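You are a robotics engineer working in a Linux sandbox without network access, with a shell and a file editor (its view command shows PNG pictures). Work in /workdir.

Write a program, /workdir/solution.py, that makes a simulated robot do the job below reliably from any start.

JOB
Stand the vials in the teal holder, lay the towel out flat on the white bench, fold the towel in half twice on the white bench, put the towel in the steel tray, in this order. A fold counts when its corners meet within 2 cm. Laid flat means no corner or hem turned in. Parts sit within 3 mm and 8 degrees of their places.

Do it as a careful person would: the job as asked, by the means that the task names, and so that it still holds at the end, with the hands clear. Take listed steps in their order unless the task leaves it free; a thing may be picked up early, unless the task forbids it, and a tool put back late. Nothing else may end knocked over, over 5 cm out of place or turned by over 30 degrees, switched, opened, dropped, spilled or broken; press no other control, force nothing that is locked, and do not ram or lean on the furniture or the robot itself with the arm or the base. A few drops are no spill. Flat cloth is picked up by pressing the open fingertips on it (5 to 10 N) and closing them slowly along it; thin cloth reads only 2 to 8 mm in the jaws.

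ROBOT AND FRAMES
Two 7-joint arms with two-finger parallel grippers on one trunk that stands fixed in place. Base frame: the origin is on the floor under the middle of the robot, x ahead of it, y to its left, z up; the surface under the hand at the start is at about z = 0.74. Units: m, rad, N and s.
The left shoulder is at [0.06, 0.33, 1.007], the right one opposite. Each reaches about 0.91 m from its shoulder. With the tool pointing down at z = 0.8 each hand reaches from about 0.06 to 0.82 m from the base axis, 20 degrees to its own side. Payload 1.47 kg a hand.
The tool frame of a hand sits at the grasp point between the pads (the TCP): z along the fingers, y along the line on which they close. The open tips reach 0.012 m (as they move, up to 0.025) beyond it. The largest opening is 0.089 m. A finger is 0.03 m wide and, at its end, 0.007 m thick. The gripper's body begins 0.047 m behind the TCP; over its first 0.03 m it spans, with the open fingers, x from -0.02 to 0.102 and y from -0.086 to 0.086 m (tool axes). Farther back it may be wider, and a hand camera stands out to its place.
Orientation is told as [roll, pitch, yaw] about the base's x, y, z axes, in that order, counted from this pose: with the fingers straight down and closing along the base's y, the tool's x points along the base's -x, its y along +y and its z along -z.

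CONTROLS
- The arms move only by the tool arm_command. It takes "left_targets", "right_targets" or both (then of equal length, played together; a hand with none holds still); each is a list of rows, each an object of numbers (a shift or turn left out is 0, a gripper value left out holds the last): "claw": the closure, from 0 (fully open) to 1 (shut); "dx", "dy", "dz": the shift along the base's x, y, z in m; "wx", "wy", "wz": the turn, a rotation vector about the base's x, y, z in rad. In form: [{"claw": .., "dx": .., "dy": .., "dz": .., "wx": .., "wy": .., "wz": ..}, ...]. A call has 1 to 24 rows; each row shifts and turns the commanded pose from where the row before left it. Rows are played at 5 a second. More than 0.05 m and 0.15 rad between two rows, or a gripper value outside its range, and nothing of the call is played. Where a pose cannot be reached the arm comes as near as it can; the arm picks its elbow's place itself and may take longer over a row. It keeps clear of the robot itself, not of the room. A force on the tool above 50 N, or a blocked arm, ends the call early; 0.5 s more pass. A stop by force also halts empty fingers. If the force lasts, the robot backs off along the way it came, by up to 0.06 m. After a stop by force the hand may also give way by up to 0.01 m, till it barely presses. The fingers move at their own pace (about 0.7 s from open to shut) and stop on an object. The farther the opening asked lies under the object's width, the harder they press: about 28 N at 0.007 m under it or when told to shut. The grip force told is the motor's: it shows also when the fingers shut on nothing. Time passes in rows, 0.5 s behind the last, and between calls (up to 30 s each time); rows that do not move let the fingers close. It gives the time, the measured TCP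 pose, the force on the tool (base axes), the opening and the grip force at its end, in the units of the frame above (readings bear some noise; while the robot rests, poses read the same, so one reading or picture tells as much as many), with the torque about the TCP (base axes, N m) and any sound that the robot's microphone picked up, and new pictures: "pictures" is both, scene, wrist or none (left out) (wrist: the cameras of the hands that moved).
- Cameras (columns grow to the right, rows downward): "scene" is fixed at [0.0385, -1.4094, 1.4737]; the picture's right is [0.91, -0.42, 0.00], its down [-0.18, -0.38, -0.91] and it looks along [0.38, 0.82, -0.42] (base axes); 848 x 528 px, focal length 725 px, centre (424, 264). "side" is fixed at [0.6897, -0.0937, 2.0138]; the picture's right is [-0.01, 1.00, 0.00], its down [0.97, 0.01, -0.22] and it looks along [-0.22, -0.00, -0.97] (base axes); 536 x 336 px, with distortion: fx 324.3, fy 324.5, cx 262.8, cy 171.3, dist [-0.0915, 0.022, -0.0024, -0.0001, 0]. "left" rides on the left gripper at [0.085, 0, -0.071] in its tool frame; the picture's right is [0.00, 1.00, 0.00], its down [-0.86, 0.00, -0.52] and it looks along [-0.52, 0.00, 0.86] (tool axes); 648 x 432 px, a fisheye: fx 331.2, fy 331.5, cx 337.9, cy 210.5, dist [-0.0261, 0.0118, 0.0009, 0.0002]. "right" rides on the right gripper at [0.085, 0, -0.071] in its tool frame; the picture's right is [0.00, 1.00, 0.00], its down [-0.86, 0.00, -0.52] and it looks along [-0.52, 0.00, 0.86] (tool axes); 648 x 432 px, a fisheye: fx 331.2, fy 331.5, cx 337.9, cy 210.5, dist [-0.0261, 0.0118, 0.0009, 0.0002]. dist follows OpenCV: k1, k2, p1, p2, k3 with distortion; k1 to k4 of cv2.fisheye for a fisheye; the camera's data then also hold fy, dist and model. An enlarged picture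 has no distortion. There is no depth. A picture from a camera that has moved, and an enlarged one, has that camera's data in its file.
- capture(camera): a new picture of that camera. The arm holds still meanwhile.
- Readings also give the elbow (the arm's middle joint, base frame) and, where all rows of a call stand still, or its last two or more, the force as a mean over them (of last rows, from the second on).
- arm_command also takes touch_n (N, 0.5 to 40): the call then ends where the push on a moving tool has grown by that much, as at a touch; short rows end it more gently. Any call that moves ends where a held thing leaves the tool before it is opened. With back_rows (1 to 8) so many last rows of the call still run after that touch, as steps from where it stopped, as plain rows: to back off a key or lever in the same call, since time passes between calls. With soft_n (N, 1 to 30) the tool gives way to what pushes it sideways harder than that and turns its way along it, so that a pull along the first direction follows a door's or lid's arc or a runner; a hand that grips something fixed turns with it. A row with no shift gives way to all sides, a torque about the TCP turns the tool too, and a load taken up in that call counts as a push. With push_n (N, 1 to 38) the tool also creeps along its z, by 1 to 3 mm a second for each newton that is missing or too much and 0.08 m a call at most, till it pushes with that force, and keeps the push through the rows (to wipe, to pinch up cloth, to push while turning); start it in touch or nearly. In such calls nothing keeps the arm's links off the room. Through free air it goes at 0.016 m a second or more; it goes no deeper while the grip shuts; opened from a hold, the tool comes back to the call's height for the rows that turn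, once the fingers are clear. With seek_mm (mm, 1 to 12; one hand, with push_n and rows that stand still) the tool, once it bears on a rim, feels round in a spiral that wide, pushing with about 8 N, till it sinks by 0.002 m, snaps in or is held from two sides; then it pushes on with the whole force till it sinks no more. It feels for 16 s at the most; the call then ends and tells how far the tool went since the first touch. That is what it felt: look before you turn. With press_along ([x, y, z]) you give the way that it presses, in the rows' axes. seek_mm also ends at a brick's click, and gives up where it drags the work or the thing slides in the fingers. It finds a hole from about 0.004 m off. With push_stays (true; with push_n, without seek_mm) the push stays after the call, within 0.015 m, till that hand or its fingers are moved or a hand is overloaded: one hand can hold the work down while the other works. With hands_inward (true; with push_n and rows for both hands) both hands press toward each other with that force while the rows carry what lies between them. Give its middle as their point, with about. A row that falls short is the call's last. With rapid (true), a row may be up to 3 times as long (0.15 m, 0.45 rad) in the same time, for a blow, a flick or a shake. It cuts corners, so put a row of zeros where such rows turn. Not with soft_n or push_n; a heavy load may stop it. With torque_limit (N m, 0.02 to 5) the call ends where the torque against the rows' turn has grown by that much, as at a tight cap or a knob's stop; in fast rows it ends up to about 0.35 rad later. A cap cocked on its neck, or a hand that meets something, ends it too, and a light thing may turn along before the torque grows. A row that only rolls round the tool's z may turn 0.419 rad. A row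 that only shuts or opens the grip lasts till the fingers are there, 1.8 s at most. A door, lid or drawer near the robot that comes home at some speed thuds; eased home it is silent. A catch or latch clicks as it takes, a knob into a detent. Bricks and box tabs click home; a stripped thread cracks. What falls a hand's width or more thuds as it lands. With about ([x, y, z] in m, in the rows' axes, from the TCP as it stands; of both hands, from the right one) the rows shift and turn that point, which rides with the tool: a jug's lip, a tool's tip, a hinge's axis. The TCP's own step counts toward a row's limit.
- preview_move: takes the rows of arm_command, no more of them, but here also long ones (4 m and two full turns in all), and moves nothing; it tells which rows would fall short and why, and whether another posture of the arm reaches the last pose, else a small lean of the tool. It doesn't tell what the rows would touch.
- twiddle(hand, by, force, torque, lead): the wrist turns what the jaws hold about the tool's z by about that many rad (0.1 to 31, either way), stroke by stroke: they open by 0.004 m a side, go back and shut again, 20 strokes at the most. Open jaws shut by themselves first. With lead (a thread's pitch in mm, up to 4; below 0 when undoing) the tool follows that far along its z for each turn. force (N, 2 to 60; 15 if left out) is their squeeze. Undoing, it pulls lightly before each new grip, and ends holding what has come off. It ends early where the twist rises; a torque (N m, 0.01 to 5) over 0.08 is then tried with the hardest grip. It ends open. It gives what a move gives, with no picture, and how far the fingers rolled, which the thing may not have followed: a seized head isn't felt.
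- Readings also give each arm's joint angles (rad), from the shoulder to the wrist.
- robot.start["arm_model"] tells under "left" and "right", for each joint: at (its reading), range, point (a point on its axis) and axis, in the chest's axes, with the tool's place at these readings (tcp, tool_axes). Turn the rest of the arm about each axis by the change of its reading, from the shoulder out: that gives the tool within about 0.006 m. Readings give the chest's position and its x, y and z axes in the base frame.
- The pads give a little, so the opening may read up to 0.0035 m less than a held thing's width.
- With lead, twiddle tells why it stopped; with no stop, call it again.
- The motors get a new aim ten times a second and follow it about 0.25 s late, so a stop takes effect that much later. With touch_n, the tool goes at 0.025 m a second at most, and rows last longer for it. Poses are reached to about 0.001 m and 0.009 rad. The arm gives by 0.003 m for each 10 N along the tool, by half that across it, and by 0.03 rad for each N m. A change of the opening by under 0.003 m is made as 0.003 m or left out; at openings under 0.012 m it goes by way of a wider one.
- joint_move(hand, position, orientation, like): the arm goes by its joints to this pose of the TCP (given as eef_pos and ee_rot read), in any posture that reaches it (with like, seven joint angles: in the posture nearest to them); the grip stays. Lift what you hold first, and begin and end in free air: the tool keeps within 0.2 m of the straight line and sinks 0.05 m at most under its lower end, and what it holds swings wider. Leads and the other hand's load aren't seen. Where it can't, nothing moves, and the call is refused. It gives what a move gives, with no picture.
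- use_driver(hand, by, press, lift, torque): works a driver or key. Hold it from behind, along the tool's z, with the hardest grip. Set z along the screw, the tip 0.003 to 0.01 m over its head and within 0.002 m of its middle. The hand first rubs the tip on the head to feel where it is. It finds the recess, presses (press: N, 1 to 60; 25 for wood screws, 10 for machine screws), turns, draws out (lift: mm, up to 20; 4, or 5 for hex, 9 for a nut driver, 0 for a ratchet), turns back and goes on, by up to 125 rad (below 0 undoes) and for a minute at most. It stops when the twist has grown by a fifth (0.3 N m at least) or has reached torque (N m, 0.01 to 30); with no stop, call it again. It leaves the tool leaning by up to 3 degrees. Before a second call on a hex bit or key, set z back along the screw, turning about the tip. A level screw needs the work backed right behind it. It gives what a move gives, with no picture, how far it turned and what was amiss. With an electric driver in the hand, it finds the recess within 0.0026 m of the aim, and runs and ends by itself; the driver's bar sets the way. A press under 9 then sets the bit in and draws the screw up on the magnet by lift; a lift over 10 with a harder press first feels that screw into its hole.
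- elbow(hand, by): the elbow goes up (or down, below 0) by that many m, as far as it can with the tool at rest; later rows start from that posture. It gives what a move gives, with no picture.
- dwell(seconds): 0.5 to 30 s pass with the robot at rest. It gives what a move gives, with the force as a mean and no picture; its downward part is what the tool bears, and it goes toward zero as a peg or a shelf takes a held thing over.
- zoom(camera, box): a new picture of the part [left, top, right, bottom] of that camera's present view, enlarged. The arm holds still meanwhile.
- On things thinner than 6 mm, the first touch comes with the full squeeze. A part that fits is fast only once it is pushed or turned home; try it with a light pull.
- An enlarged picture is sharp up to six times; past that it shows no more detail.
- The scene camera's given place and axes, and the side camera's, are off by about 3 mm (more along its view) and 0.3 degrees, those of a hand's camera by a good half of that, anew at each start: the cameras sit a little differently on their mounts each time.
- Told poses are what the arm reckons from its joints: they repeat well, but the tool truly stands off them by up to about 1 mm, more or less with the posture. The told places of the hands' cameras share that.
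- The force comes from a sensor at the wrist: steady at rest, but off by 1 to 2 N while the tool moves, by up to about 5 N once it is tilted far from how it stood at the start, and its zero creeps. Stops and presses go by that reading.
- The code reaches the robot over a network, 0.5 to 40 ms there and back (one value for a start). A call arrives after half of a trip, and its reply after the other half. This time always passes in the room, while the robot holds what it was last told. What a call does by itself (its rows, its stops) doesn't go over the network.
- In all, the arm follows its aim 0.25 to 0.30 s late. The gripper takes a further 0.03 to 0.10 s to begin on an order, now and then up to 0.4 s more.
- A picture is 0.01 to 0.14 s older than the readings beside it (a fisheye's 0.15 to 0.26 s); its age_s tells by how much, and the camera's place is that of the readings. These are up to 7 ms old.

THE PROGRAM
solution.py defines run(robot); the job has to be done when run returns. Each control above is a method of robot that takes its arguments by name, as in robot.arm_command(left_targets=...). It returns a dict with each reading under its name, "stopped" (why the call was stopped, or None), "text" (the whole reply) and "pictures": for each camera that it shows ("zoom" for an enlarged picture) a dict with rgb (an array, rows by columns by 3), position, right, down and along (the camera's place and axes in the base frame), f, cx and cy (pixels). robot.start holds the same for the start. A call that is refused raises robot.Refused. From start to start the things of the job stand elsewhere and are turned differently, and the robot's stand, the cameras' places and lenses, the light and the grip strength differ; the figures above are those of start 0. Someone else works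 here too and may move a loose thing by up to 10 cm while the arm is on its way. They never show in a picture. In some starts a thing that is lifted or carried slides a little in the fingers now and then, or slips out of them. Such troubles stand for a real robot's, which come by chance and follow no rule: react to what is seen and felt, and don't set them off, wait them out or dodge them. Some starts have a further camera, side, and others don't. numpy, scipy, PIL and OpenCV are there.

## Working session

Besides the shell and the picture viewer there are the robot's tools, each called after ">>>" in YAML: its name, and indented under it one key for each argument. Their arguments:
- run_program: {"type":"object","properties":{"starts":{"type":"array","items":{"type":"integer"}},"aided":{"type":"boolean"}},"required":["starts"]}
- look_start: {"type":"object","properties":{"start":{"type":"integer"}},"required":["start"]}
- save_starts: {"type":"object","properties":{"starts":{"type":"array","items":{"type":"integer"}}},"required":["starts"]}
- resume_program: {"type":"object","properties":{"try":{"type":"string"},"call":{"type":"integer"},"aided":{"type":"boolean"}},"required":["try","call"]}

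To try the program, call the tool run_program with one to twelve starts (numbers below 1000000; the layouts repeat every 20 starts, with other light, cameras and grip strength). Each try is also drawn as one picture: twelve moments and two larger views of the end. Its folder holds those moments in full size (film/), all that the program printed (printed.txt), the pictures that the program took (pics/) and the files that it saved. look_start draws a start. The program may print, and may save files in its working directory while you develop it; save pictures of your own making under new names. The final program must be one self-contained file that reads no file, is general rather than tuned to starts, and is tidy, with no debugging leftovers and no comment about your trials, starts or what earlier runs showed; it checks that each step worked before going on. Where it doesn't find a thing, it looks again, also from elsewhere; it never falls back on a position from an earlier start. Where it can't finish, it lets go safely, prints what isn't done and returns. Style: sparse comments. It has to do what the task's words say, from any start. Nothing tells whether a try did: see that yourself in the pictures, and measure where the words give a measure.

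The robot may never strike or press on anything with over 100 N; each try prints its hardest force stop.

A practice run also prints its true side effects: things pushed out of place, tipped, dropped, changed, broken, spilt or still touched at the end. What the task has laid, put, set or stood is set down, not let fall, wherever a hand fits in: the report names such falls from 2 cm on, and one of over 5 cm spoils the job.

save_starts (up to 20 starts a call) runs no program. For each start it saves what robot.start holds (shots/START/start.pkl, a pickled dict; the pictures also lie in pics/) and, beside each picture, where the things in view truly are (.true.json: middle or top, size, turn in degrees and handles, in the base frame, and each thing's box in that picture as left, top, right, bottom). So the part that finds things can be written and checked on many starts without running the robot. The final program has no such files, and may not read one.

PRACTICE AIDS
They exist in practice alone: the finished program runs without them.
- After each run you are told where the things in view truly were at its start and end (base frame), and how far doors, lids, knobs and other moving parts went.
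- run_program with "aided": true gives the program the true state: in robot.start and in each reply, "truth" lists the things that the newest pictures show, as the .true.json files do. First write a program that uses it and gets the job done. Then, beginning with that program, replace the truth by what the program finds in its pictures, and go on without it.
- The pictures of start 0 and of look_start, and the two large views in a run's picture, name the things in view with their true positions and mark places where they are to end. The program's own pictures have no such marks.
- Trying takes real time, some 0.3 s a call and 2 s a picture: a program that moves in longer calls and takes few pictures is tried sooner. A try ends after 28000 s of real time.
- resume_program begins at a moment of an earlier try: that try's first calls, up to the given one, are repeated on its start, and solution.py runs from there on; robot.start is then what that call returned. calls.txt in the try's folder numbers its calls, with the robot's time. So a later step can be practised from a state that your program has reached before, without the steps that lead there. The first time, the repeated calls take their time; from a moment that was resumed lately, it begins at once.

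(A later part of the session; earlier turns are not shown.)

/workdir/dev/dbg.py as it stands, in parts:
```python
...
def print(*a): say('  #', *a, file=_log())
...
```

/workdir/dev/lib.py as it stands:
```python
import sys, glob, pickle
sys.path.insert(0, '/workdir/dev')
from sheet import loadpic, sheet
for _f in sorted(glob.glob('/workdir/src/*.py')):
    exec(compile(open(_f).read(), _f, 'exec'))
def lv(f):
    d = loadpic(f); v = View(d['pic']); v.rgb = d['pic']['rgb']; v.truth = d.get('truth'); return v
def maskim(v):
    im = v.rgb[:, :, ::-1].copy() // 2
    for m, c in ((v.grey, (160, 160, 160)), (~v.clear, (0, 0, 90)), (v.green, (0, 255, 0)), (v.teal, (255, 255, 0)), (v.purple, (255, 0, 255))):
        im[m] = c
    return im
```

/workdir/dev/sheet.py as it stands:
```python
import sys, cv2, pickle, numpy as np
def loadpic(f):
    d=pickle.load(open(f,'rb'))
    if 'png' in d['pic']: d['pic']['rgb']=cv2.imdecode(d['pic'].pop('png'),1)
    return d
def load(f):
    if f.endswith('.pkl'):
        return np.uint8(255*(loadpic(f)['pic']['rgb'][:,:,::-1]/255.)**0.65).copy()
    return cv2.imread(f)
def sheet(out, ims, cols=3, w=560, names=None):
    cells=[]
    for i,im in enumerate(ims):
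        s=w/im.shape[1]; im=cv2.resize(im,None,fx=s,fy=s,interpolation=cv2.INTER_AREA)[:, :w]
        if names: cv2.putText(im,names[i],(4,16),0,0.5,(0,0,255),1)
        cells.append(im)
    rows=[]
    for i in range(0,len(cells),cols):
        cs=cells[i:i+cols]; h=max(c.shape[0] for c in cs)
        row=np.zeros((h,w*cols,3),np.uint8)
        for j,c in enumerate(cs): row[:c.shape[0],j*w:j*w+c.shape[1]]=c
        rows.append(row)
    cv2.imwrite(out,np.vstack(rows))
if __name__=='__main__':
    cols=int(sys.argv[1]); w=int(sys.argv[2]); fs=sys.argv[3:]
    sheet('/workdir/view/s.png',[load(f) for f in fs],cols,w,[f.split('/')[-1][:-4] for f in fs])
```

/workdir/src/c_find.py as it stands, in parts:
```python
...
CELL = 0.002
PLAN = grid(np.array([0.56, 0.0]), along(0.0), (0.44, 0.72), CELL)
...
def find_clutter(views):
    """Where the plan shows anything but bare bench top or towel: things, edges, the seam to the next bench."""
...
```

View /workdir/view/s.png

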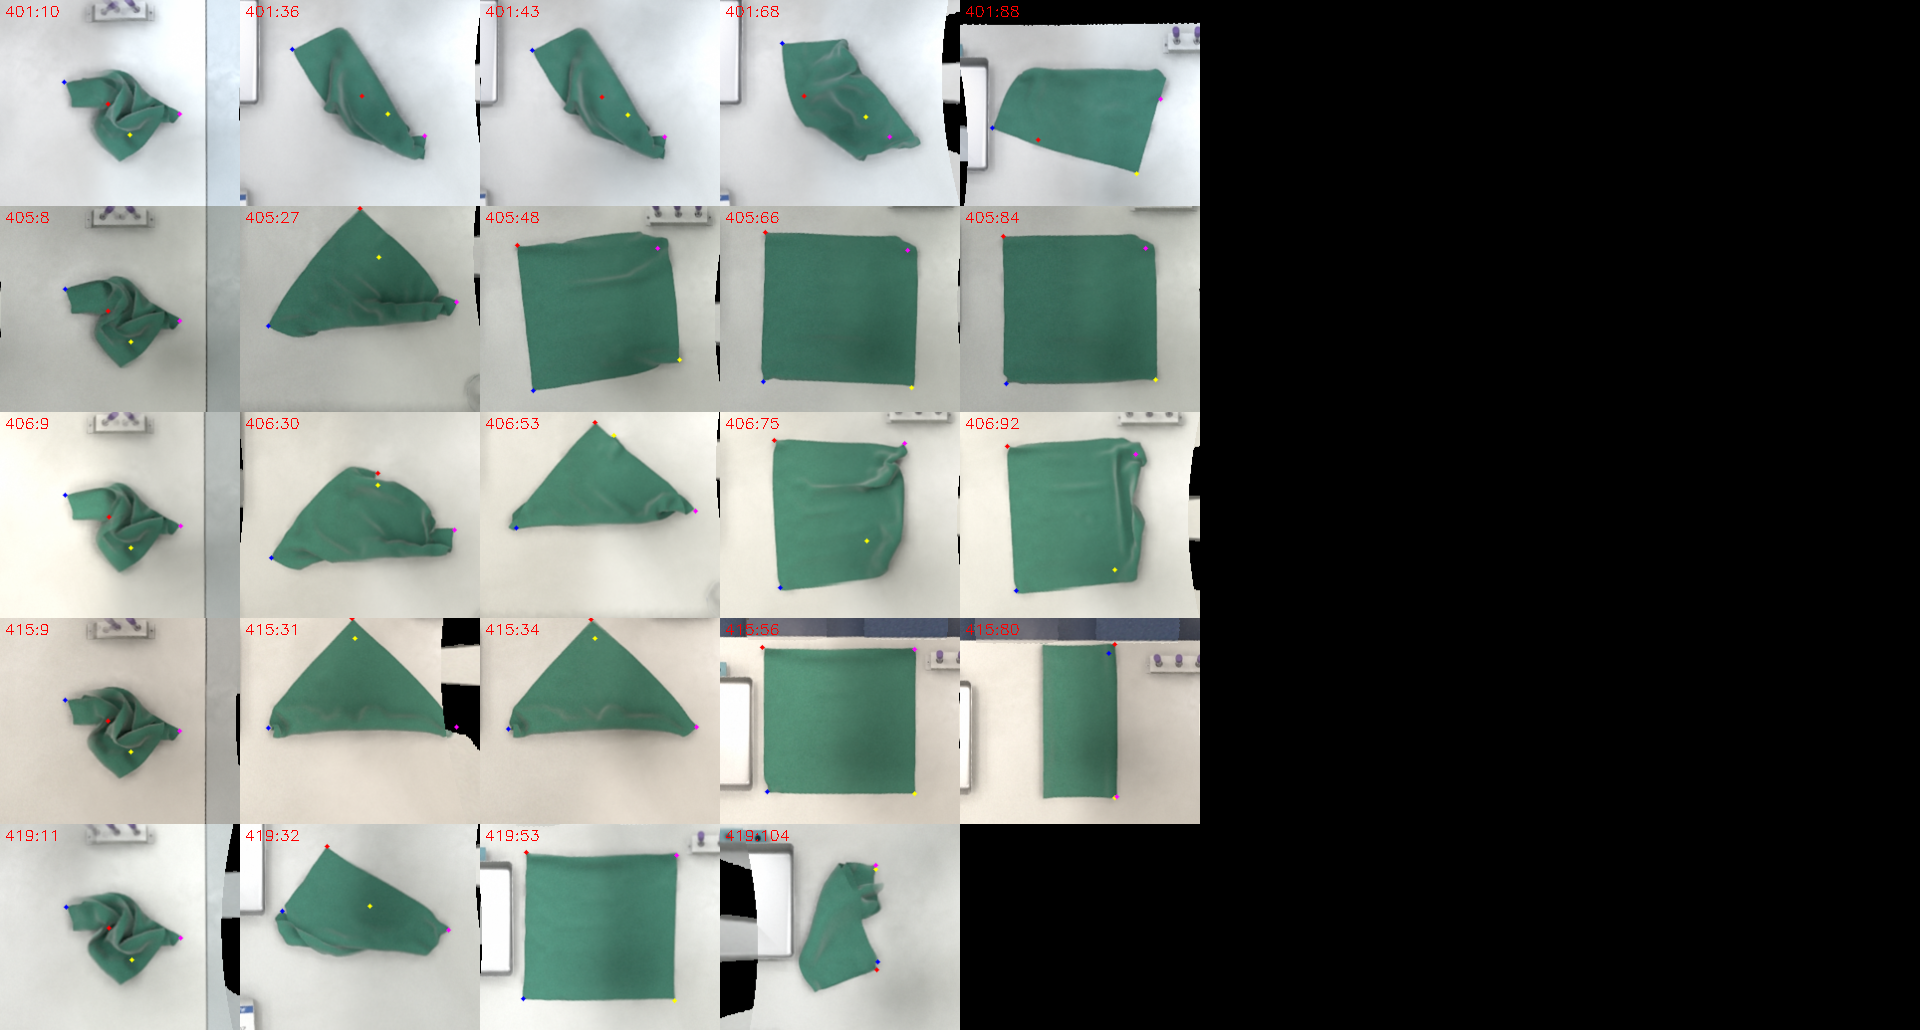

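```bash
cd /workdir && sed -n '/== fold_once/,$p' runs/067_start411/log.txt | cut -c1-330 | head -50; echo; sed -n '/== fold_again/,$p' runs/067_start419/log.txt | cut -c1-420 | head -40
```

```text
  # == fold_once
84 zoom 1s {'camera': 'scene','box': [192,193,484,436]} [[0.36,-0.201,0.741],[0.714,-0.215,0.746],[0.723,0.141,0.741],[0.375,0.153,0.743]] open 1.0 top 0.75
  #   peek lying 84 [0.016, 0.0156]
  #   TRUE n84 open 1.00 top 0.750 [[0.36, -0.201, 0.741], [0.714, -0.215, 0.746], [0.723, 0.141, 0.741], [0.375, 0.153, 0.743]] d [348, 354, 354, 356, 499, 500]
  # strip place [0.538 0.01 ] [1. 0.]
85 arm_command 2s t=149.7 R n9 [0.5431,-0.1886,1.1402] r[0.0,0.0,-1.58] F[-0.1,0.1,-0.3] w0.0156 g0 j7 -1.28 
86 arm_command 3s t=152.1 L n9 [0.5498,0.1406,0.8489] r[0.0,-0.01,-1.58] F[0.4,0.1,0.2] w0.0400 g0 j7 1.92 R n9 [0.5439,-0.1976,0.8491] r[0.0,0.0,-1.58] F[0.3,0.1,-0.2] w0.0396 g0 j7 -1.32 
87 capture 1s {'camera': 'left'} [[0.36,-0.201,0.741],[0.714,-0.215,0.746],[0.723,0.141,0.741],[0.375,0.153,0.743]] open 1.0 top 0.75
  # middle [0.0024999999999999953, -0.006500000000000002] -0.0005000000000000004
  # take left [0.5495 0.1526] [0.5495 0.1521] 4.7 [-0.  0.]
88 capture 1s {'camera': 'right'} [[0.36,-0.201,0.741],[0.714,-0.215,0.746],[0.723,0.141,0.741],[0.375,0.153,0.743]] open 1.0 top 0.75
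  # middle [-0.004500000000000004, 0.0005000000000000004] -0.007500000000000003
  # take right [ 0.5432 -0.2107] [ 0.5433 -0.2032] -1.59 [0. 0.]
89 arm_command 3s t=153.8 L n5 [0.55,0.1384,0.7651] r[0.0,0.01,-1.59] F[0.7,0.7,2.3] w0.0400 g0 j7 1.93 R n5 [0.5449,-0.1903,0.7661] r[-0.0,0.0,-1.6] F[-0.6,-0.6,6.3] w0.0400 g1 j7 -1.31 
90 arm_command 2s t=154.6 L n1 [0.5505,0.1382,0.7649] r[0.0,0.0,-1.59] F[-1.0,1.3,7.3] w0.0404 g1 j7 1.92 R n1 [0.5448,-0.1903,0.7661] r[0.0,0.0,-1.6] F[-0.6,-0.2,7.1] w0.0400 g1 j7 -1.31 
91 arm_command 3s t=155.8 L n1 [0.5512,0.1375,0.7659] r[0.01,0.0,-1.59] F[-0.4,0.8,9.3] w0.0232 g1 j7 1.92 R n1 [0.5461,-0.1898,0.7673] r[0.01,0.0,-1.6] F[0.5,0.3,8.1] w0.0228 g1 j7 -1.30 
92 arm_command 13s t=161.3 L n1 [0.5509,0.1374,0.7659] r[0.01,-0.0,-1.6] F[0.2,0.4,8.1] w0.0104 g0 j7 1.92 R n1 [0.5457,-0.1898,0.7673] r[0.01,0.01,-1.6] F[-0.1,0.1,7.9] w0.0132 g1 j7 -1.31 
93 arm_command 13s t=166.9 L n1 [0.5513,0.1375,0.7654] r[0.0,0.0,-1.59] F[0.2,0.2,8.0] w0.0028 g12 j7 1.93 R n1 [0.5454,-0.1897,0.7669] r[0.0,-0.0,-1.59] F[-1.7,-0.5,9.0] w0.0024 g28 j7 -1.31 
94 arm_command 4s t=168.3 L n4 [0.5495,0.1388,0.7969] r[-0.0,0.0,-1.59] F[-0.3,-0.2,0.4] w0.0028 g12 j7 1.93 R n4 [0.5438,-0.1908,0.7973] r[0.0,-0.0,-1.59] F[0.4,0.2,-0.3] w0.0024 g28 j7 -1.30 
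  # widths [0.0028, 0.0024]
95 arm_command 20s t=173.8 L n24 [0.6966,0.0366,0.9552] r[0.06,0.09,-2.97] F[0.1,0.0,0.2] w0.0028 g13 j7 0.66 R n24 [0.3757,-0.0222,0.9568] r[-0.0,0.0,-2.97] F[0.4,0.0,-0.4] w0.0024 g28 j7 0.58 
96 arm_command 5s t=174.9 L n2 [0.6982,0.0126,0.9541] r[0.06,0.14,3.14] F[-0.1,0.0,0.0] w0.0028 g12 j7 0.52 R n2 [0.3715,0.0096,0.9566] r[-0.0,0.0,3.14] F[0.8,-0.2,-0.4] w0.0024 g28 j7 0.83 
97 arm_command 2s t=175.7 L n1 [0.6994,0.0128,0.9551] r[0.06,0.14,-3.14] F[-0.5,-0.3,0.4] w0.0028 g12 j7 0.52 R n1 [0.3709,0.0101,0.9567] r[-0.0,0.0,3.14] F[0.8,0.0,-0.6] w0.0024 g28 j7 0.83 {'touch_n': 2.5}
  # apart 0.3309859830732648 [-0.5 -0.3  0.4] [ 0.8  0.  -0.6] 0.0028 0.0024
98 arm_command 21s t=181.9 L n24 [0.6972,-0.0235,0.8304] r[-0.16,0.22,3.12] F[-0.9,-0.1,0.3] w0.0028 g12 j7 0.71 R n24 [0.3707,-0.0268,0.8322] r[-0.28,-0.0,3.13] F[0.6,-0.2,-0.3] w0.0024 g27 j7 0.35 
99 arm_command 9s t=184.4 L n6 [0.6933,-0.0682,0.7693] r[-0.21,0.38,3.1] F[-0.5,0.0,2.7] w0.0028 g12 j7 0.90 R n6 [0.3712,-0.0753,0.769] r[-0.43,-0.0,3.14] F[0.2,-0.1,-0.4] w0.0024 g28 j7 -0.41 
100 arm_command 5s t=185.4 R n1 [0.3712,-0.0754,0.7689] r[-0.43,-0.0,3.14] F[-0.1,-0.1,-0.3] w0.0144 g0 j7 -0.41 
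101 arm_command 8s t=188.5 L n6 [0.6934,-0.0685,0.876] r[-0.21,0.37,3.09] F[0.2,0.7,0.4] w0.0176 g0 j7 0.81 
102 arm_command 10s t=192.0 L n15 [0.5366,0.1111,1.1359] r[0.0,0.0,-1.58] F[0.1,0.7,0.5] w0.0176 g0 j7 1.98 
103 capture 2s {'camera': 'left'} [[0.357,0.099,0.742],[0.354,0.097,0.741],[0.712,0.094,0.744],[0.713,0.1,0.747]] open 0.51 top 0.754
  # strip [None, array([0.713, 0.1  ]), array([ 0.713 , -0.0765])]
  #   TRUE n103 open 0.51 top 0.754 [[0.357, 0.099, 0.742], [0.354, 0.097, 0.741], [0.712, 0.094, 0.744], [0.713, 0.1, 0.747]] d [4, 7, 355, 356, 358, 359]
104 arm_command 4s t=194.1 R n6 [0.3707,-0.0754,0.8793] r[-0.43,-0.0,3.13] F[-0.3,-0.2,-1.0] w0.0184 g0 j7 -0.02 
105 arm_command 4s t=198.5 L n15 [0.5366,0.1606,1.136] r[-0.0,0.0,-1.58] F[-0.1,0.2,0.2] w0.0176 g0 j7 1.89 R n15 [0.5358,-0.1411,1.138] r[0.0,0.0,1.57] F[0.3,0.1,-0.5] w0.0152 g0 j7 2.00 
106 capture 2s {'camera': 'left'} [[0.357,0.099,0.742],[0.354,0.097,0.741],[0.712,0.094,0.744],[0.713,0.1,0.747]] open 0.51 top 0.751
107 capture 2s {'camera': 'right'} [[0.357,0.099,0.742],[0.354,0.097,0.741],[0.712,0.094,0.744],[0.713,0.1,0.747]] open 0.51 top 0.751
  # cloth share 0.508 whole 1 ragged 0.005 sides [0.36  0.182 0.362 0.179] missing [0.003 0.004 0.002 0.001] quad [[0.711, 0.102], [0.351, 0.104], [0.356, -0.078], [0.718, -0.077]]
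  #   TRUE n107 open 0.51 top 0.751 [[0.357, 0.099, 0.742], [0.354, 0.097, 0.741], [0.712, 0.094, 0.744], [0.713, 0.1, 0.747]] d [4, 7, 355, 356, 358, 359]
  # FAILED the towel did not come to lie as it should
  # real 681.285609960556

  # == fold_again
74 arm_command 4s t=140.4 R n1 [0.3269,-0.0295,0.7681] r[-0.44,-0.0,-3.12] F[0.0,-0.7,-0.3] w0.0024 g28 j7 -0.38 
75 arm_command 7s t=142.6 L n4 [0.3893,0.1782,1.0025] r[-0.01,0.0,-1.57] F[0.0,-0.2,-0.1] w0.0175 g0 j7 1.97 
76 arm_command 8s t=145.0 L n9 [0.389,0.1789,1.0024] r[-0.01,0.01,1.59] F[-0.1,-0.3,0.0] w0.0175 g0 j7 -0.97 
77 arm_command 6s t=146.7 L n6 [0.2896,0.1268,0.902] r[-0.81,0.0,1.59] F[0.0,0.0,0.2] w0.0797 g0 j7 0.11 
78 arm_command 9s t=148.7 R n7 [0.3457,-0.0403,0.8046] r[-1.06,0.0,-2.87] F[-0.2,-0.6,-0.5] w0.0024 g28 j7 -1.13 
79 arm_command 7s t=150.9 L n8 [0.313,0.0005,0.7884] r[-0.81,0.0,1.59] F[0.1,-0.1,0.0] w0.0797 g0 j7 0.85 
80 arm_command 11s t=154.2 L n14 [0.3537,0.0375,0.786] r[-0.81,-0.0,1.59] F[0.3,-0.2,0.2] w0.0797 g0 j7 0.97 
81 arm_command 10s t=156.6 L n9 [0.3473,0.0784,0.7867] r[-0.8,-0.0,1.59] F[0.2,-0.3,0.0] w0.0797 g0 j7 1.23 R n9 [0.3308,-0.035,0.7852] r[-0.71,0.0,-3.12] F[0.0,-0.4,-0.3] w0.0024 g28 j7 -0.92 
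82 arm_command 11s t=159.3 L n11 [0.3407,0.1275,0.7865] r[-0.8,-0.0,1.59] F[0.1,-0.4,0.0] w0.0797 g0 j7 1.42 {'touch_n': 8.0}
83 zoom 2s {'camera': 'left','box': [138,135,538,385]} [[0.317,0.136,0.766],[0.313,0.138,0.759],[0.654,0.152,0.741],[0.661,0.153,0.742]] open 0.5 top 0.776
  #   peek scooped 83 [0.0797, 0.0024]
  #   TRUE n83 open 0.50 top 0.776 [[0.317, 0.136, 0.766], [0.313, 0.138, 0.759], [0.654, 0.152, 0.741], [0.661, 0.153, 0.742]] d [7, 8, 338, 342, 345, 349]
84 arm_command 9s t=161.8 L n9 [0.3072,0.1273,0.7646] r[-0.81,0.0,1.6] F[1.0,0.1,2.7] w0.0027 g28 j7 1.49 
  # widths [0.0027, 0.0024]
85 arm_command 18s t=165.4 L n15 [0.4785,0.1361,0.8827] r[0.09,0.01,1.59] F[0.3,-1.7,0.2] w0.0027 g28 j7 1.32 R n15 [0.4919,-0.0271,0.8808] r[0.12,-0.69,1.4] F[-0.4,1.2,-0.5] w0.0024 g28 j7 1.37 
86 capture 2s {'camera': 'left'} [[0.478,0.143,0.877],[0.477,0.144,0.877],[0.65,0.153,0.741],[0.655,0.155,0.742]] open 0.3 top 0.88
  # far [0.6636 0.1546]
  #   TRUE n86 open 0.30 top 0.880 [[0.478, 0.143, 0.877], [0.477, 0.144, 0.877], [0.65, 0.153, 0.741], [0.655, 0.155, 0.742]] d [1, 5, 219, 220, 223, 224]
87 arm_command 6s t=166.9 L n11 [0.528,0.139,0.878] r[0.26,0.0,1.59] F[0.5,-1.9,0.1] w0.0027 g28 j7 1.78 R n11 [0.5538,-0.0228,0.8703] r[0.43,-0.57,0.88] F[-0.6,1.8,-0.2] w0.0024 g28 j7 1.86  !! left hand out of reach,approached as far as the arm can: row 4 (row 4: joint 6 at its end (1 is at the shoulder); short by 0.015 m and 0.052 rad)
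88 arm_command 3s t=167.7 L n8 [0.5285,0.1385,0.8778] r[0.26,0.0,1.59] F[1.2,-3.1,-0.2] w0.0027 g28 j7 1.78 R n8 [0.5662,-0.0205,0.8643] r[0.5,-0.51,0.76] F[-0.7,2.2,-0.2] w0.0024 g28 j7 1.98  !! left hand out of reach,approached as far as the arm can: row 1 (row 1: joint 6 at its end (1 is at the shoulder); short by 0.017 m and 0.052 rad)
89 arm_command 3s t=168.6 L n7 [0.5299,0.1382,0.8768] r[0.26,0.0,1.59] F[1.8,-4.2,-0.6] w0.0027 g28 j7 1.85 R n7 [0.5766,-0.0189,0.8577] r[0.54,-0.46,0.66] F[-2.0,3.2,0.0] w0.0024 g28 j7 2.09  !! left hand out of reach,approached as far as the arm can: row 1 (row 1: joint 6 at its end (1 is at the shoulder); short by 0.017 m and 0.035 rad)
90 arm_command 6s t=170.1 L n1 [0.5298,0.1381,0.8769] r[0.26,0.01,1.6] F[0.1,-0.4,0.0] w0.0397 g0 j7 1.85 
91 arm_command 8s t=172.8 L n14 [0.419,0.4919,1.0676] r[0.09,0.13,1.19] F[0.2,-0.3,0.0] w0.0157 g0 j7 0.47  !! left hand out of reach,approached as far as the arm can: row 10 (row 10: joint 1,6 at its end (1 is at the shoulder); short by 0.023 m and 0.017 rad)
92 joint_move 21s t=179.5 L n0 [0.3809,0.6198,1.14] r[-0.0,0.15,1.03] F[0.1,-0.5,-0.1] w0.0157 g0 j7 -2.66 R n0 [0.5787,-0.0222,0.8578] r[0.54,-0.46,0.66] F[-0.3,-0.8,-0.7] w0.0024 g28 j7 2.09 {'hand': 'left','position': [0.38,0.62,1.1400000000000001],'orientation': [0.0,0.15000000000000036,1.0362574289814281],'like': [-0.7362574289814281,0.0,0.0,1.311,0.0,-1.655,-2.8415926535897933]}
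93 arm_command 11s t=182.0 R n9 [0.5546,0.0102,1.1636] r[-0.04,-0.13,0.91] F[-0.1,-0.2,-0.1] w0.0024 g28 j7 2.87 
94 arm_command 5s t=183.5 R n5 [0.4603,0.093,1.2822] r[-0.13,-0.39,1.15] F[0.0,0.0,-1.0] w0.0024 g28 j7 2.87 
95 arm_command 5s t=185.1 R n5 [0.3567,0.1978,1.2425] r[-0.12,-0.35,1.38] F[0.1,-0.5,-0.4] w0.0024 g28 j7 2.90 
96 arm_command 14s t=188.9 R n16 [0.616,-0.0479,0.8233] r[-0.01,-0.01,1.36] F[-0.2,-0.2,-0.2] w0.0024 g28 j7 2.29 
97 arm_command 5s t=190.0 R n2 [0.6515,-0.0841,0.7756] r[-0.01,-0.0,1.36] F[-0.3,-0.5,0.6] w0.0024 g28 j7 2.21 
98 arm_command 6s t=192.3 R n6 [0.6509,-0.0834,0.8856] r[-0.01,-0.01,1.36] F[0.0,-0.3,0.4] w0.0451 g0 j7 2.20 
99 arm_command 3s t=195.3 L n11 [0.5766,0.2113,1.1393] r[0.0,-0.0,0.07] F[0.1,-0.2,0.2] w0.0157 g0 j7 -3.02 R n11 [0.5692,-0.0959,1.1394] r[-0.01,-0.0,1.57] F[-0.4,-0.4,0.1] w0.0165 g0 j7 2.02 
100 arm_command 3s t=198.5 L n13 [0.5763,0.212,1.1401] r[0.01,0.0,-1.56] F[0.0,-0.4,0.2] w0.0157 g0 j7 1.29 
101 arm_command 1s t=199.4 L n2 [0.5764,0.2119,1.14] r[0.01,0.0,-1.57] F[0.0,-0.3,0.0] w0.0157 g0 j7 1.29 R n2 [0.5693,-0.0954,1.1396] r[-0.01,-0.0,1.57] F[-0.3,-0.5,-0.2] w0.0165 g0 j7 2.03 
102 joint_move 2s t=202.0 L n0 [0.5768,0.2116,1.14] r[-0.0,0.0,-1.57] F[0.1,-0.3,-0.1] w0.0157 g0 j7 1.77 R n0 [0.5695,-0.0957,1.1395] r[-0.01,-0.0,1.57] F[-0.5,-0.2,0.1] w0.0165 g0 j7 2.02 {'hand': 'left','position': [0.5762297476394473,0.2120374676345121,1.1400000000000001],'orientation': [0.0,0.0,-1.5707963267948966],'like': [0.22465071375684315,0.0,0.0,1.189,0.0,1.958,1.79544704055174]}
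103 capture 2s {'camera': 'left'} [[0.63,0.055,0.741],[0.613,0.057,0.749],[0.396,0.052,0.741],[0.386,0.051,0.741]] open 0.32 top 0.779
104 capture 2s {'camera': 'right'} [[0.63,0.055,0.741],[0.613,0.057,0.749],[0.396,0.052,0.741],[0.386,0.051,0.741]] open 0.32 top 0.779
  # cloth share 0.310 whole 1 ragged 0.024 sides [0.302 0.189 0.274 0.127] missing [0.011 0.049 0.004 0.019] quad [[0.401, -0.064], [0.692, -0.149], [0.643, 0.034], [0.37, 0.058]]
  #   TRUE n104 open 0.32 top 0.779 [[0.63, 0.055, 0.741], [0.613, 0.057, 0.749], [0.396, 0.052, 0.741], [0.386, 0.051, 0.741]] d [10, 19, 217, 227, 234, 244]
105 zoom 1s {'camera': 'scene','box': [252,198,523,424]} [[0.63,0.055,0.741],[0.613,0.057,0.749],[0.396,0.052,0.741],[0.386,0.051,0.741]] open 0.32 top 0.779
```

```bash
cd /workdir && grep -h "strip place\|# strip \[" runs/067_start*/log.txt | cut -c1-200; sed -n '/== spread/,$p' runs/067_start401/log.txt | cut -c1-300 | head -50
```

```text
  # strip place [0.49 0.01] [1. 0.]
  # strip [array([0.3  , 0.102]), array([0.6615, 0.1035]), array([ 0.6615, -0.0705])]
  # strip place [0.49 0.02] [1. 0.]
  # strip [array([0.3025, 0.1095]), array([0.6665, 0.111 ]), array([ 0.666 , -0.0665])]
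  # strip place [0.498 0.004] [1. 0.]
  # strip [array([0.3135, 0.0945]), array([0.6725, 0.0945]), array([ 0.6735, -0.0845])]
  # strip place [0.49 0.01] [1. 0.]
  # strip [array([0.303 , 0.0985]), array([0.6635, 0.0995]), array([ 0.663 , -0.0765])]
  # strip place [0.538 0.01 ] [1. 0.]
  # strip [None, array([0.713, 0.1  ]), array([ 0.713 , -0.0765])]
  # strip place [0.544 0.01 ] [1.     0.0028]
  # strip [None, array([0.7222, 0.1015]), array([ 0.7212, -0.0775])]
  # strip place [0.49 0.06] [0.9996 0.0266]
  # strip [array([0.3012, 0.145 ]), array([0.6636, 0.1536]), array([ 0.6678, -0.0238])]
  # strip place [0.49  0.018] [1. 0.]
  # strip [array([0.3055, 0.1055]), array([0.664, 0.108]), array([ 0.6655, -0.0695])]
  # strip place [0.49 0.01] [1. 0.]
  # strip [array([0.305, 0.1  ]), array([0.6635, 0.0995]), array([ 0.6615, -0.0765])]
  # == spread
  # corners [([0.498, 0.439], 1.26), ([0.423, 0.173], 1.6), ([0.481, 0.188], 1.84), ([0.607, 0.298], 1.98), ([0.393, 0.286], 2.25), ([0.522, 0.237], 2.49)]
  # spot [0.5   0.036] pair {'left': array([0.498 , 0.4392]), 'right': array([0.4231, 0.1731])} False
  # NOTE diag
11 arm_command 2s t=18.4 R n8 [0.4286,0.0914,1.1396] r[-0.0,0.0,-2.16] F[-0.2,-0.3,0.1] w0.0156 g0 j7 -0.09 
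12 arm_command 2s t=20.8 L n9 [0.4993,0.4075,0.8495] r[0.0,-0.0,-1.53] F[0.1,0.0,0.3] w0.0396 g0 j7 1.41 R n9 [0.4414,0.1997,0.8482] r[-0.0,0.0,-2.16] F[0.4,0.0,0.0] w0.0396 g0 j7 0.02 
13 capture 2s {'camera': 'left'} [[0.473,0.268,0.741],[0.423,0.167,0.75],[0.546,0.321,0.741],[0.496,0.436,0.741]] open 0.24 top 0.813
  # take left [0.498  0.4392] [0.4985 0.4392] 4.76 [0. 0.]
14 capture 2s {'camera': 'right'} [[0.473,0.268,0.741],[0.423,0.167,0.75],[0.546,0.321,0.741],[0.496,0.436,0.741]] open 0.24 top 0.813
  # take right [0.4231 0.1731] [0.4133 0.1713] -2.17 [0. 0.]
15 arm_command 5s t=22.5 L n5 [0.5011,0.4075,0.7666] r[0.0,0.0,-1.52] F[-0.7,0.4,7.1] w0.0400 g1 j7 1.37 R n5 [0.4315,0.1999,0.7686] r[-0.01,0.01,-2.17] F[-1.2,-0.5,7.1] w0.0400 g1 j7 0.05 
16 arm_command 5s t=23.7 L n1 [0.5015,0.4078,0.7678] r[0.0,-0.0,-1.51] F[-2.2,0.0,10.5] w0.0228 g2 j7 1.36 R n1 [0.4314,0.2009,0.77] r[-0.0,0.01,-2.16] F[-1.4,0.0,8.5] w0.0232 g1 j7 0.05 
17 arm_command 6s t=24.8 L n1 [0.5022,0.4078,0.768] r[0.0,0.0,-1.51] F[-1.1,1.3,9.7] w0.0112 g2 j7 1.37 R n1 [0.4313,0.2011,0.77] r[-0.01,0.01,-2.17] F[-1.2,0.6,7.8] w0.0112 g1 j7 0.05 
18 arm_command 29s t=30.4 L n1 [0.5018,0.408,0.7677] r[0.0,-0.0,-1.52] F[-0.2,0.2,7.6] w0.0032 g28 j7 1.36 R n1 [0.4314,0.2007,0.7696] r[0.0,0.01,-2.16] F[-0.9,1.0,7.4] w0.0016 g2 j7 0.05 
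19 arm_command 7s t=31.8 L n4 [0.5002,0.4078,0.7968] r[-0.0,0.0,-1.52] F[-0.1,0.4,0.0] w0.0032 g28 j7 1.39 R n4 [0.4314,0.1979,0.7955] r[0.0,0.0,-2.17] F[0.0,-0.1,-0.1] w0.0012 g1 j7 0.05 
  # widths [0.0032, 0.0012]
20 arm_command 20s t=35.1 L n14 [0.4484,0.1454,1.1247] r[-0.01,0.01,-1.2] F[0.2,0.1,0.0] w0.0032 g28 j7 2.37 R n14 [0.4492,-0.0775,1.1234] r[0.0,-0.01,-1.85] F[0.3,0.8,-0.7] w0.0012 g1 j7 -0.71 
21 arm_command 19s t=40.5 L n24 [0.4483,0.218,1.1251] r[-0.0,0.0,-1.2] F[-0.1,0.0,-0.2] w0.0032 g28 j7 2.23 R n24 [0.4499,-0.149,1.1232] r[0.0,-0.01,-1.86] F[0.3,0.2,-0.3] w0.0012 g2 j7 -0.85 {'touch_n': 2.5}
22 arm_command 11s t=43.2 L n11 [0.4485,0.2507,1.1249] r[-0.0,0.0,-1.2] F[-0.1,0.2,-0.1] w0.0032 g28 j7 2.16 R n11 [0.4501,-0.182,1.1235] r[0.0,-0.01,-1.86] F[0.1,0.0,-0.2] w0.0008 g0 j7 -0.91 {'touch_n': 2.5}
  # apart 0.4321017037424249 [-0.1  0.2 -0.1] [ 0.1  0.  -0.2] 0.0032 0.0008
23 arm_command 4s t=44.5 R n1 [0.4501,-0.1818,1.1234] r[0.0,-0.01,-1.86] F[-0.2,-0.1,-0.3] w0.0396 g0 j7 -0.91 
24 arm_command 9s t=47.2 R n11 [0.3799,-0.6233,1.1368] r[0.0,0.13,-1.04] F[0.1,0.1,0.0] w0.0156 g0 j7 -2.85 
25 joint_move 7s t=49.1 L n0 [0.4484,0.2507,1.1247] r[-0.0,0.0,-1.2] F[-0.2,0.2,-0.1] w0.0032 g28 j7 2.16 R n0 [0.3797,-0.6198,1.1397] r[0.0,0.15,-1.04] F[0.2,-0.3,-0.3] w0.0156 g0 j7 -2.86 {'hand': 'right','position': [0.38,-0.62,1.1400000000000001],'orientation': [0.0,0.15000000000000036,-1.036257
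26 arm_command 4s t=50.2 L n3 [0.4627,0.1858,1.1618] r[-0.0,0.0,-1.2] F[0.0,0.1,-0.2] w0.0032 g28 j7 2.28 
27 arm_command 9s t=52.2 L n7 [0.4591,0.0038,1.281] r[0.12,-0.2,-1.22] F[0.5,-0.1,-0.5] w0.0032 g28 j7 2.65 
28 arm_command 11s t=53.8 L n5 [0.3548,-0.103,1.2414] r[0.04,-0.13,-1.27] F[0.0,0.5,0.2] w0.0032 g28 j7 2.90 
29 arm_command 27s t=57.5 L n16 [0.6119,0.1477,0.8218] r[-0.0,0.0,-1.28] F[0.1,0.0,0.4] w0.0032 g27 j7 2.20 
30 arm_command 7s t=58.6 L n2 [0.6467,0.1835,0.775] r[0.0,0.0,-1.27] F[0.2,-0.1,1.4] w0.0032 g28 j7 2.12 
31 arm_command 10s t=61.6 L n6 [0.6465,0.1838,0.8829] r[0.0,-0.0,-1.28] F[-0.1,0.2,0.4] w0.0448 g0 j7 2.11 
32 arm_command 5s t=64.5 L n12 [0.498,0.1846,1.1362] r[0.0,0.0,-1.57] F[0.1,0.2,0.1] w0.0156 g0 j7 1.89 R n12 [0.5002,-0.1147,1.1403] r[-0.0,0.0,0.16] F[0.1,-0.5,-0.2] w0.0156 g0 j7 -2.86 
33 arm_command 3s t=67.7 R n13 [0.5001,-0.1149,1.1399] r[-0.0,-0.0,1.57] F[0.1,-0.3,0.3] w0.0156 g0 j7 2.01 
34 arm_command 3s t=69.4 L n2 [0.4979,0.1847,1.1367] r[0.0,0.0,-1.57] F[-0.1,0.3,-0.1] w0.0156 g0 j7 1.89 R n2 [0.5,-0.1146,1.1399] r[-0.0,-0.0,1.57] F[-0.1,-0.3,0.2] w0.0156 g0 j7 2.00 
35 capture 2s {'camera': 'left'} [[0.536,0.053,0.741],[0.426,-0.111,0.743],[0.578,0.112,0.741],[0.629,0.198,0.741]] open 0.34 top 0.781
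36 capture 2s {'camera': 'right'} [[0.536,0.053,0.741],[0.426,-0.111,0.743],[0.578,0.112,0.741],[0.629,0.198,0.741]] open 0.34 top 0.781
  # cloth share 0.325 whole 1 ragged 0.017 sides [0.356 0.155 0.328 0.11 ] missing [0.005 0.014 0.018 0.04 ] quad [[0.664, 0.195], [0.362, 0.007], [0.442, -0.124], [0.691, 0.089]]
  #   TRUE n36 open 0.34 top 0.781 [[0.536, 0.053, 0.741], [0.426, -0.111, 0.743], [0.578, 0.112, 0.741], [0.629, 0.198, 0.741]] d [72, 100, 172, 197, 270, 370]
  # corners [([0.629, 0.199], 1.52), ([0.427, -0.109], 1.66), ([0.683, 0.197], 1.68), ([0.571, -0.035], 1.97), ([0.375, 0.0], 2.21)]
  # spot [0.5  0.04] pair {'left': array([0.6829, 0.1966]), 'right': array([ 0.5709, -0.0349])} True
  # NOTE hem
37 arm_command 3s t=72.4 L n10 [0.6619,0.1866,0.8465] r[-0.02,0.01,-2.02] F[0.1,0.4,0.2] w0.0356 g0 j7 1.38 R n10 [0.5658,-0.0157,0.8497] r[0.02,0.0,1.12] F[0.2,-0.3,0.2] w0.0356 g0 j7 2.46 
38 capture 2s {'camera': 'left'} [[0.536,0.053,0.741],[0.426,-0.111,0.743],[0.578,0.112,0.741],[0.629,0.198,0.741]] open 0.34 top 0.781
  # take left [0.6829 0.1966] [0.6842 0.1832] 4.26 [-0.018   0.0087]
39 capture 2s {'camera': 'right'} [[0.536,0.053,0.741],[0.426,-0.111,0.743],[0.578,0.112,0.741],[0.629,0.198,0.741]] open 0.34 top 0.781
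  # take right [ 0.5709 -0.0349] None -5.16 [-0.018   0.0087]
40 arm_command 1s t=73.3 L n1 [0.6614,0.1868,0.8597] r[-0.02,0.01,-2.02] F[-0.4,0.3,-0.1] w0.0356 g0 j7 1.38 R n1 [0.5654,-0.016,0.8595] r[0.02,0.0,1.12] F[0.0,-0.3,-0.1] w0.0356 g0 j7 2.46 
41 arm_command 3s t=75.7 L n8 [0.5519,0.1971,1.1404] r[0.0,-0.0,-1.58] F[0.1,0.4,0.0] w0.0156 g0 j7 1.83 R n8 [0.5516,-0.102,1.1397] r[-0.0,-0.0,1.57] F[0.4,0.0,0.0] w0.0156 g0 j7 1.96 
42 capture 2s {'camera': 'left'} [[0.536,0.053,0.741],[0.426,-0.111,0.743],[0.578,0.112,0.741],[0.629,0.198,0.741]] open 0.34 top 0.781
43 capture 2s {'camera': 'right'} [[0.536,0.053,0.741],[0.426,-0.111,0.743],[0.578,0.112,0.741],[0.629,0.198,0.741]] open 0.34 top 0.781
  # cloth share 0.324 whole 1 ragged 0.018 sides [0.343 0.157 0.32  0.112] missing [0.008 0.013 0.019 0.038] quad [[0.655, 0.191], [0.363, 0.01], [0.44, -0.127], [0.682, 0.082]]
  #   TRUE n43 open 0.34 top 0.781 [[0.536, 0.053, 0.741], [0.426, -0.111, 0.743], [0.578, 0.112, 0.741], [0.629, 0.198, 0.741]] d [72, 100, 172, 197, 270, 370]
```

```bash
cd /workdir && MAX=4 COLS=8 PACK=1 SKIP=2 python3 dev/story.py runs/067_start400 runs/067_start402 runs/067_start404 runs/067_start407 runs/067_start411 runs/067_start423 runs/067_start428; for s in 400 402 404 405 406 407 411 415 419 423 428; do echo $s $(sed -n '/== spread/,/== fold_once/p' runs/067_start$s/log.txt | grep -o "widths.*\|apart 0.....\|share ..... \|missing \[[^]]*\]" | tr '\n' ' '); done
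```

```text
400 widths [0.0044, 0.0025] apart 0.3562 share 0.446 missing [0.003 0.004 0.039 0.013] widths [0.0021, 0.0029] apart 0.3325 share 0.962 missing [0.003 0.005 0.001 0.002]
402 widths [0.0028, 0.0024] apart 0.3589 share 0.513 missing [0.007 0.004 0.027 0.009] widths [0.002, 0.0028] apart 0.3312 share 0.958 missing [0.005 0.007 0.001 0.002]
404 widths [0.0035, 0.0024] apart 0.4127 share 0.465 missing [0.022 0.017 0.021 0.039] share 0.462 missing [0.001 0.015 0.02 0.035] widths [0.0016, 0.0027] apart 0.3322 share 0.965 missing [0.005 0.006 0.005 0.001]
405 widths [0.0053, 0.002] apart 0.3804 share 0.565 missing [0.018 0.038 0.024 0.002] widths [0.0104, 0.0027] apart 0.3319 share 0.915 missing [0.022 0.003 0.006 0.007] widths [0.0109, 0.0027] apart 0.3309 share 0.969 missing [0.022 0.002 0.005 0.003] widths [0.0027, 0.0027] apart 0.3345 share 0.962 missing [0.022 0.001 0.012 0.003]
406 widths [0.004, 0.002] apart 0.3789 share 0.495 missing [0.048 0.021 0.006 0.03 ] widths [0.0024, 0.0008] widths [0.0024, 0.002] apart 0.4000 share 0.450 missing [0.024 0.012 0.054 0.01 ] widths [0.0028, 0.0028] apart 0.2715 share 0.762 missing [0.014 0.014 0.016 0.003] widths [0.002, 0.0028] apart 0.2601 share 0.815 missing [0.008 0.015 0.009 0.007]
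407 widths [0.0066, 0.002] apart 0.3851 share 0.587 missing [0.018 0.043 0.029 0.001] widths [0.0023, 0.0027] apart 0.3305 share 0.961 missing [0.013 0.004 0.002 0.001] widths [0.0027, 0.0027] apart 0.3307 share 0.964 missing [0.011 0.002 0.003 0.005]
411 widths [0.0032, 0.0004] widths [0.0032, 0.0008] widths [0.0032, 0.002] apart 0.4100 share 0.461 missing [0.034 0.01 0.026 0.041] share 0.469 missing [0.017 0.017 0.032 0.046] widths [0.0032, 0.0028] apart 0.2978 share 0.833 missing [0.006 0.02 0.007 0.016] widths [0.0028, 0.002] apart 0.3354 share 0.995 missing [0.006 0.001 0.001 0.006]
415 widths [0.0025, 0.0021] apart 0.4280 share 0.523 missing [0.005 0.016 0.068 0.154] share 0.525 missing [0.005 0.019 0.067 0.155] widths [0.0097, 0.0029] apart 0.3272 share 0.943 missing [0.003 0.002 0.012 0.003]
419 widths [0.0035, 0.0024] apart 0.3550 share 0.487 missing [0.014 0.002 0.04 0.037] widths [0.0027, 0.0027] apart 0.3200 share 0.939 missing [0.003 0.001 0.004 0.001]
423 widths [0.0039, 0.002] apart 0.4243 share 0.407 missing [0.006 0.008 0.04 0.031] share 0.398 missing [0.002 0.002 0.037 0.031] widths [0.0027, 0.0027] apart 0.2878 share 0.745 missing [0.004 0.021 0.023 0.014] widths [0.0027, 0.0027] apart 0.3221 share 0.944 missing [0.003 0.01 0.006 0.006]
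428 widths [0.0032, 0.0017] apart 0.4153 share 0.603 missing [0.018 0.033 0.012 0.001] widths [0.0027, 0.0027] apart 0.3227 share 0.954 missing [0.016 0.002 0.003 0.001] widths [0.0027, 0.0027] apart 0.3298 share 0.962 missing [0.01 0.002 0.008 0.003]
```

View /workdir/view/s.png

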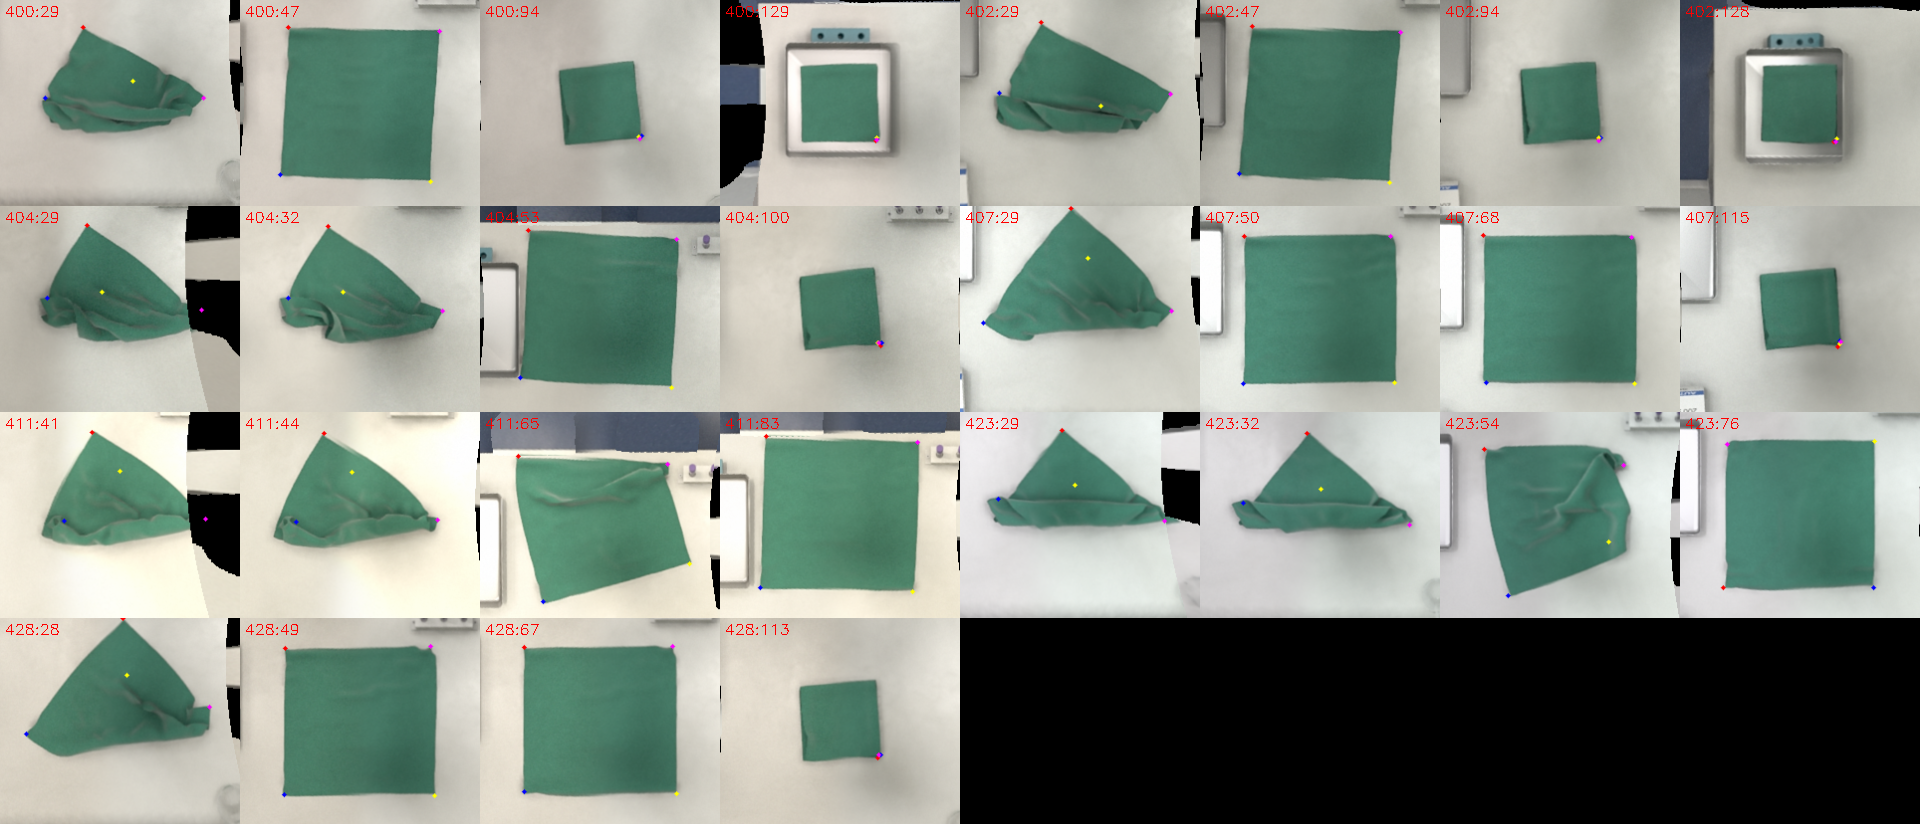

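```bash
cd /workdir
python3 - <<'E'
import re,glob,collections
C=collections.Counter(); S=collections.Counter()
for f in sorted(glob.glob('runs/0[2-6]*_start*/log.txt')):
    L=open(f).read().split('\n')
    for i,l in enumerate(L):
        if l.startswith('  # widths'):
            j=i-1
            while not ('arm_command' in L[j]): j-=1
            for h,w,g in re.findall(r'([LR]) n\d+ .*? w([\d.]+) g(\d+)',L[j]):
                w=float(w);g=int(g)
                k=(round(w*1000/0.4)*0.4 if w<.0035 else 4, 'weak' if g<6 else 'mid' if g<20 else 'full')
                C[k]+=1
                for m in L[i+1:i+9]:
                    if m.startswith('  # widths'): break
                    if m.startswith('  # apart'):
                        ws=m.split()[-2:]
                        try:
                            if float(ws['LR'.index(h)])<=.0009: S[k]+=1
                            else: S[k+('ok',)]+=1
                        except: pass
                        break
for k in sorted(C): print(k,C[k],'lost',S[k],'kept',S[k+('ok',)])
E
cat dev/lib.py; ls runs/067_start411 | head -20
```

```text
(0.0, 'full') 16 lost 0 kept 0
(0.0, 'mid') 4 lost 0 kept 0
(0.0, 'weak') 2 lost 0 kept 0
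(0.4, 'full') 1 lost 0 kept 0
(0.8, 'full') 1 lost 0 kept 0
(0.8, 'weak') 1 lost 0 kept 0
(1.2000000000000002, 'weak') 1 lost 1 kept 0
(1.6, 'full') 8 lost 0 kept 8
(2.0, 'full') 29 lost 0 kept 23
(2.0, 'mid') 9 lost 0 kept 8
(2.0, 'weak') 8 lost 0 kept 8
(2.4000000000000004, 'full') 58 lost 0 kept 40
(2.4000000000000004, 'mid') 25 lost 0 kept 21
(2.4000000000000004, 'weak') 4 lost 0 kept 4
(2.8000000000000003, 'full') 18 lost 0 kept 9
(2.8000000000000003, 'mid') 108 lost 0 kept 101
(2.8000000000000003, 'weak') 63 lost 0 kept 59
(3.2, 'full') 22 lost 0 kept 10
(3.2, 'mid') 13 lost 0 kept 8
(3.2, 'weak') 10 lost 0 kept 10
(4, 'full') 82 lost 0 kept 28
(4, 'mid') 25 lost 0 kept 7
(4, 'weak') 14 lost 0 kept 9
import sys, glob, pickle
sys.path.insert(0, '/workdir/dev')
from sheet import loadpic, sheet
for _f in sorted(glob.glob('/workdir/src/*.py')):
    exec(compile(open(_f).read(), _f, 'exec'))
def lv(f):
    d = loadpic(f); v = View(d['pic']); v.rgb = d['pic']['rgb']; v.truth = d.get('truth'); return v
def maskim(v):
    im = v.rgb[:, :, ::-1].copy() // 2
    for m, c in ((v.grey, (160, 160, 160)), (~v.clear, (0, 0, 90)), (v.green, (0, 255, 0)), (v.teal, (255, 255, 0)), (v.purple, (255, 0, 255))):
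        im[m] = c
    return im
calls.txt
film
film.png
log.txt
p002_left.pkl
p003_right.pkl
p008_left.pkl
p009_right.pkl
p012_left.pkl
p013_right.pkl
p040_left.pkl
p041_right.pkl
p043_left.pkl
p044_right.pkl
p047_left.pkl
p048_right.pkl
p064_left.pkl
p065_right.pkl
p067_left.pkl
p068_right.pkl
```

```bash
cd /workdir && cat > dev/clut.py <<'E'
exec(open('/workdir/dev/lib.py').read())
ims=[];names=[]
for d in sys.argv[1:]:
    fs=sorted(glob.glob(d+'/p*.pkl'))[:2]; vs=[lv(f) for f in fs]
    c=find_clutter(vs)
    im=np.uint8(np.dstack([c]*3))*120
    for x in np.arange(.2,1,.1): im[int((x-PLAN[0,0,0])/CELL)]=(0,0,255)
    for y in np.arange(-.6,.7,.2): im[:,int((y-PLAN[0,0,1])/CELL)]=(0,0,255)
    ims+=[vs[0].rgb[:,:,::-1],vs[1].rgb[:,:,::-1],im]; names+=[d[-3:]]*3
sheet('/workdir/view/s.png',ims,3,600,names)
E
python3 dev/clut.py runs/067_start411 runs/067_start404 runs/067_start419
```

```text
(no output)
```

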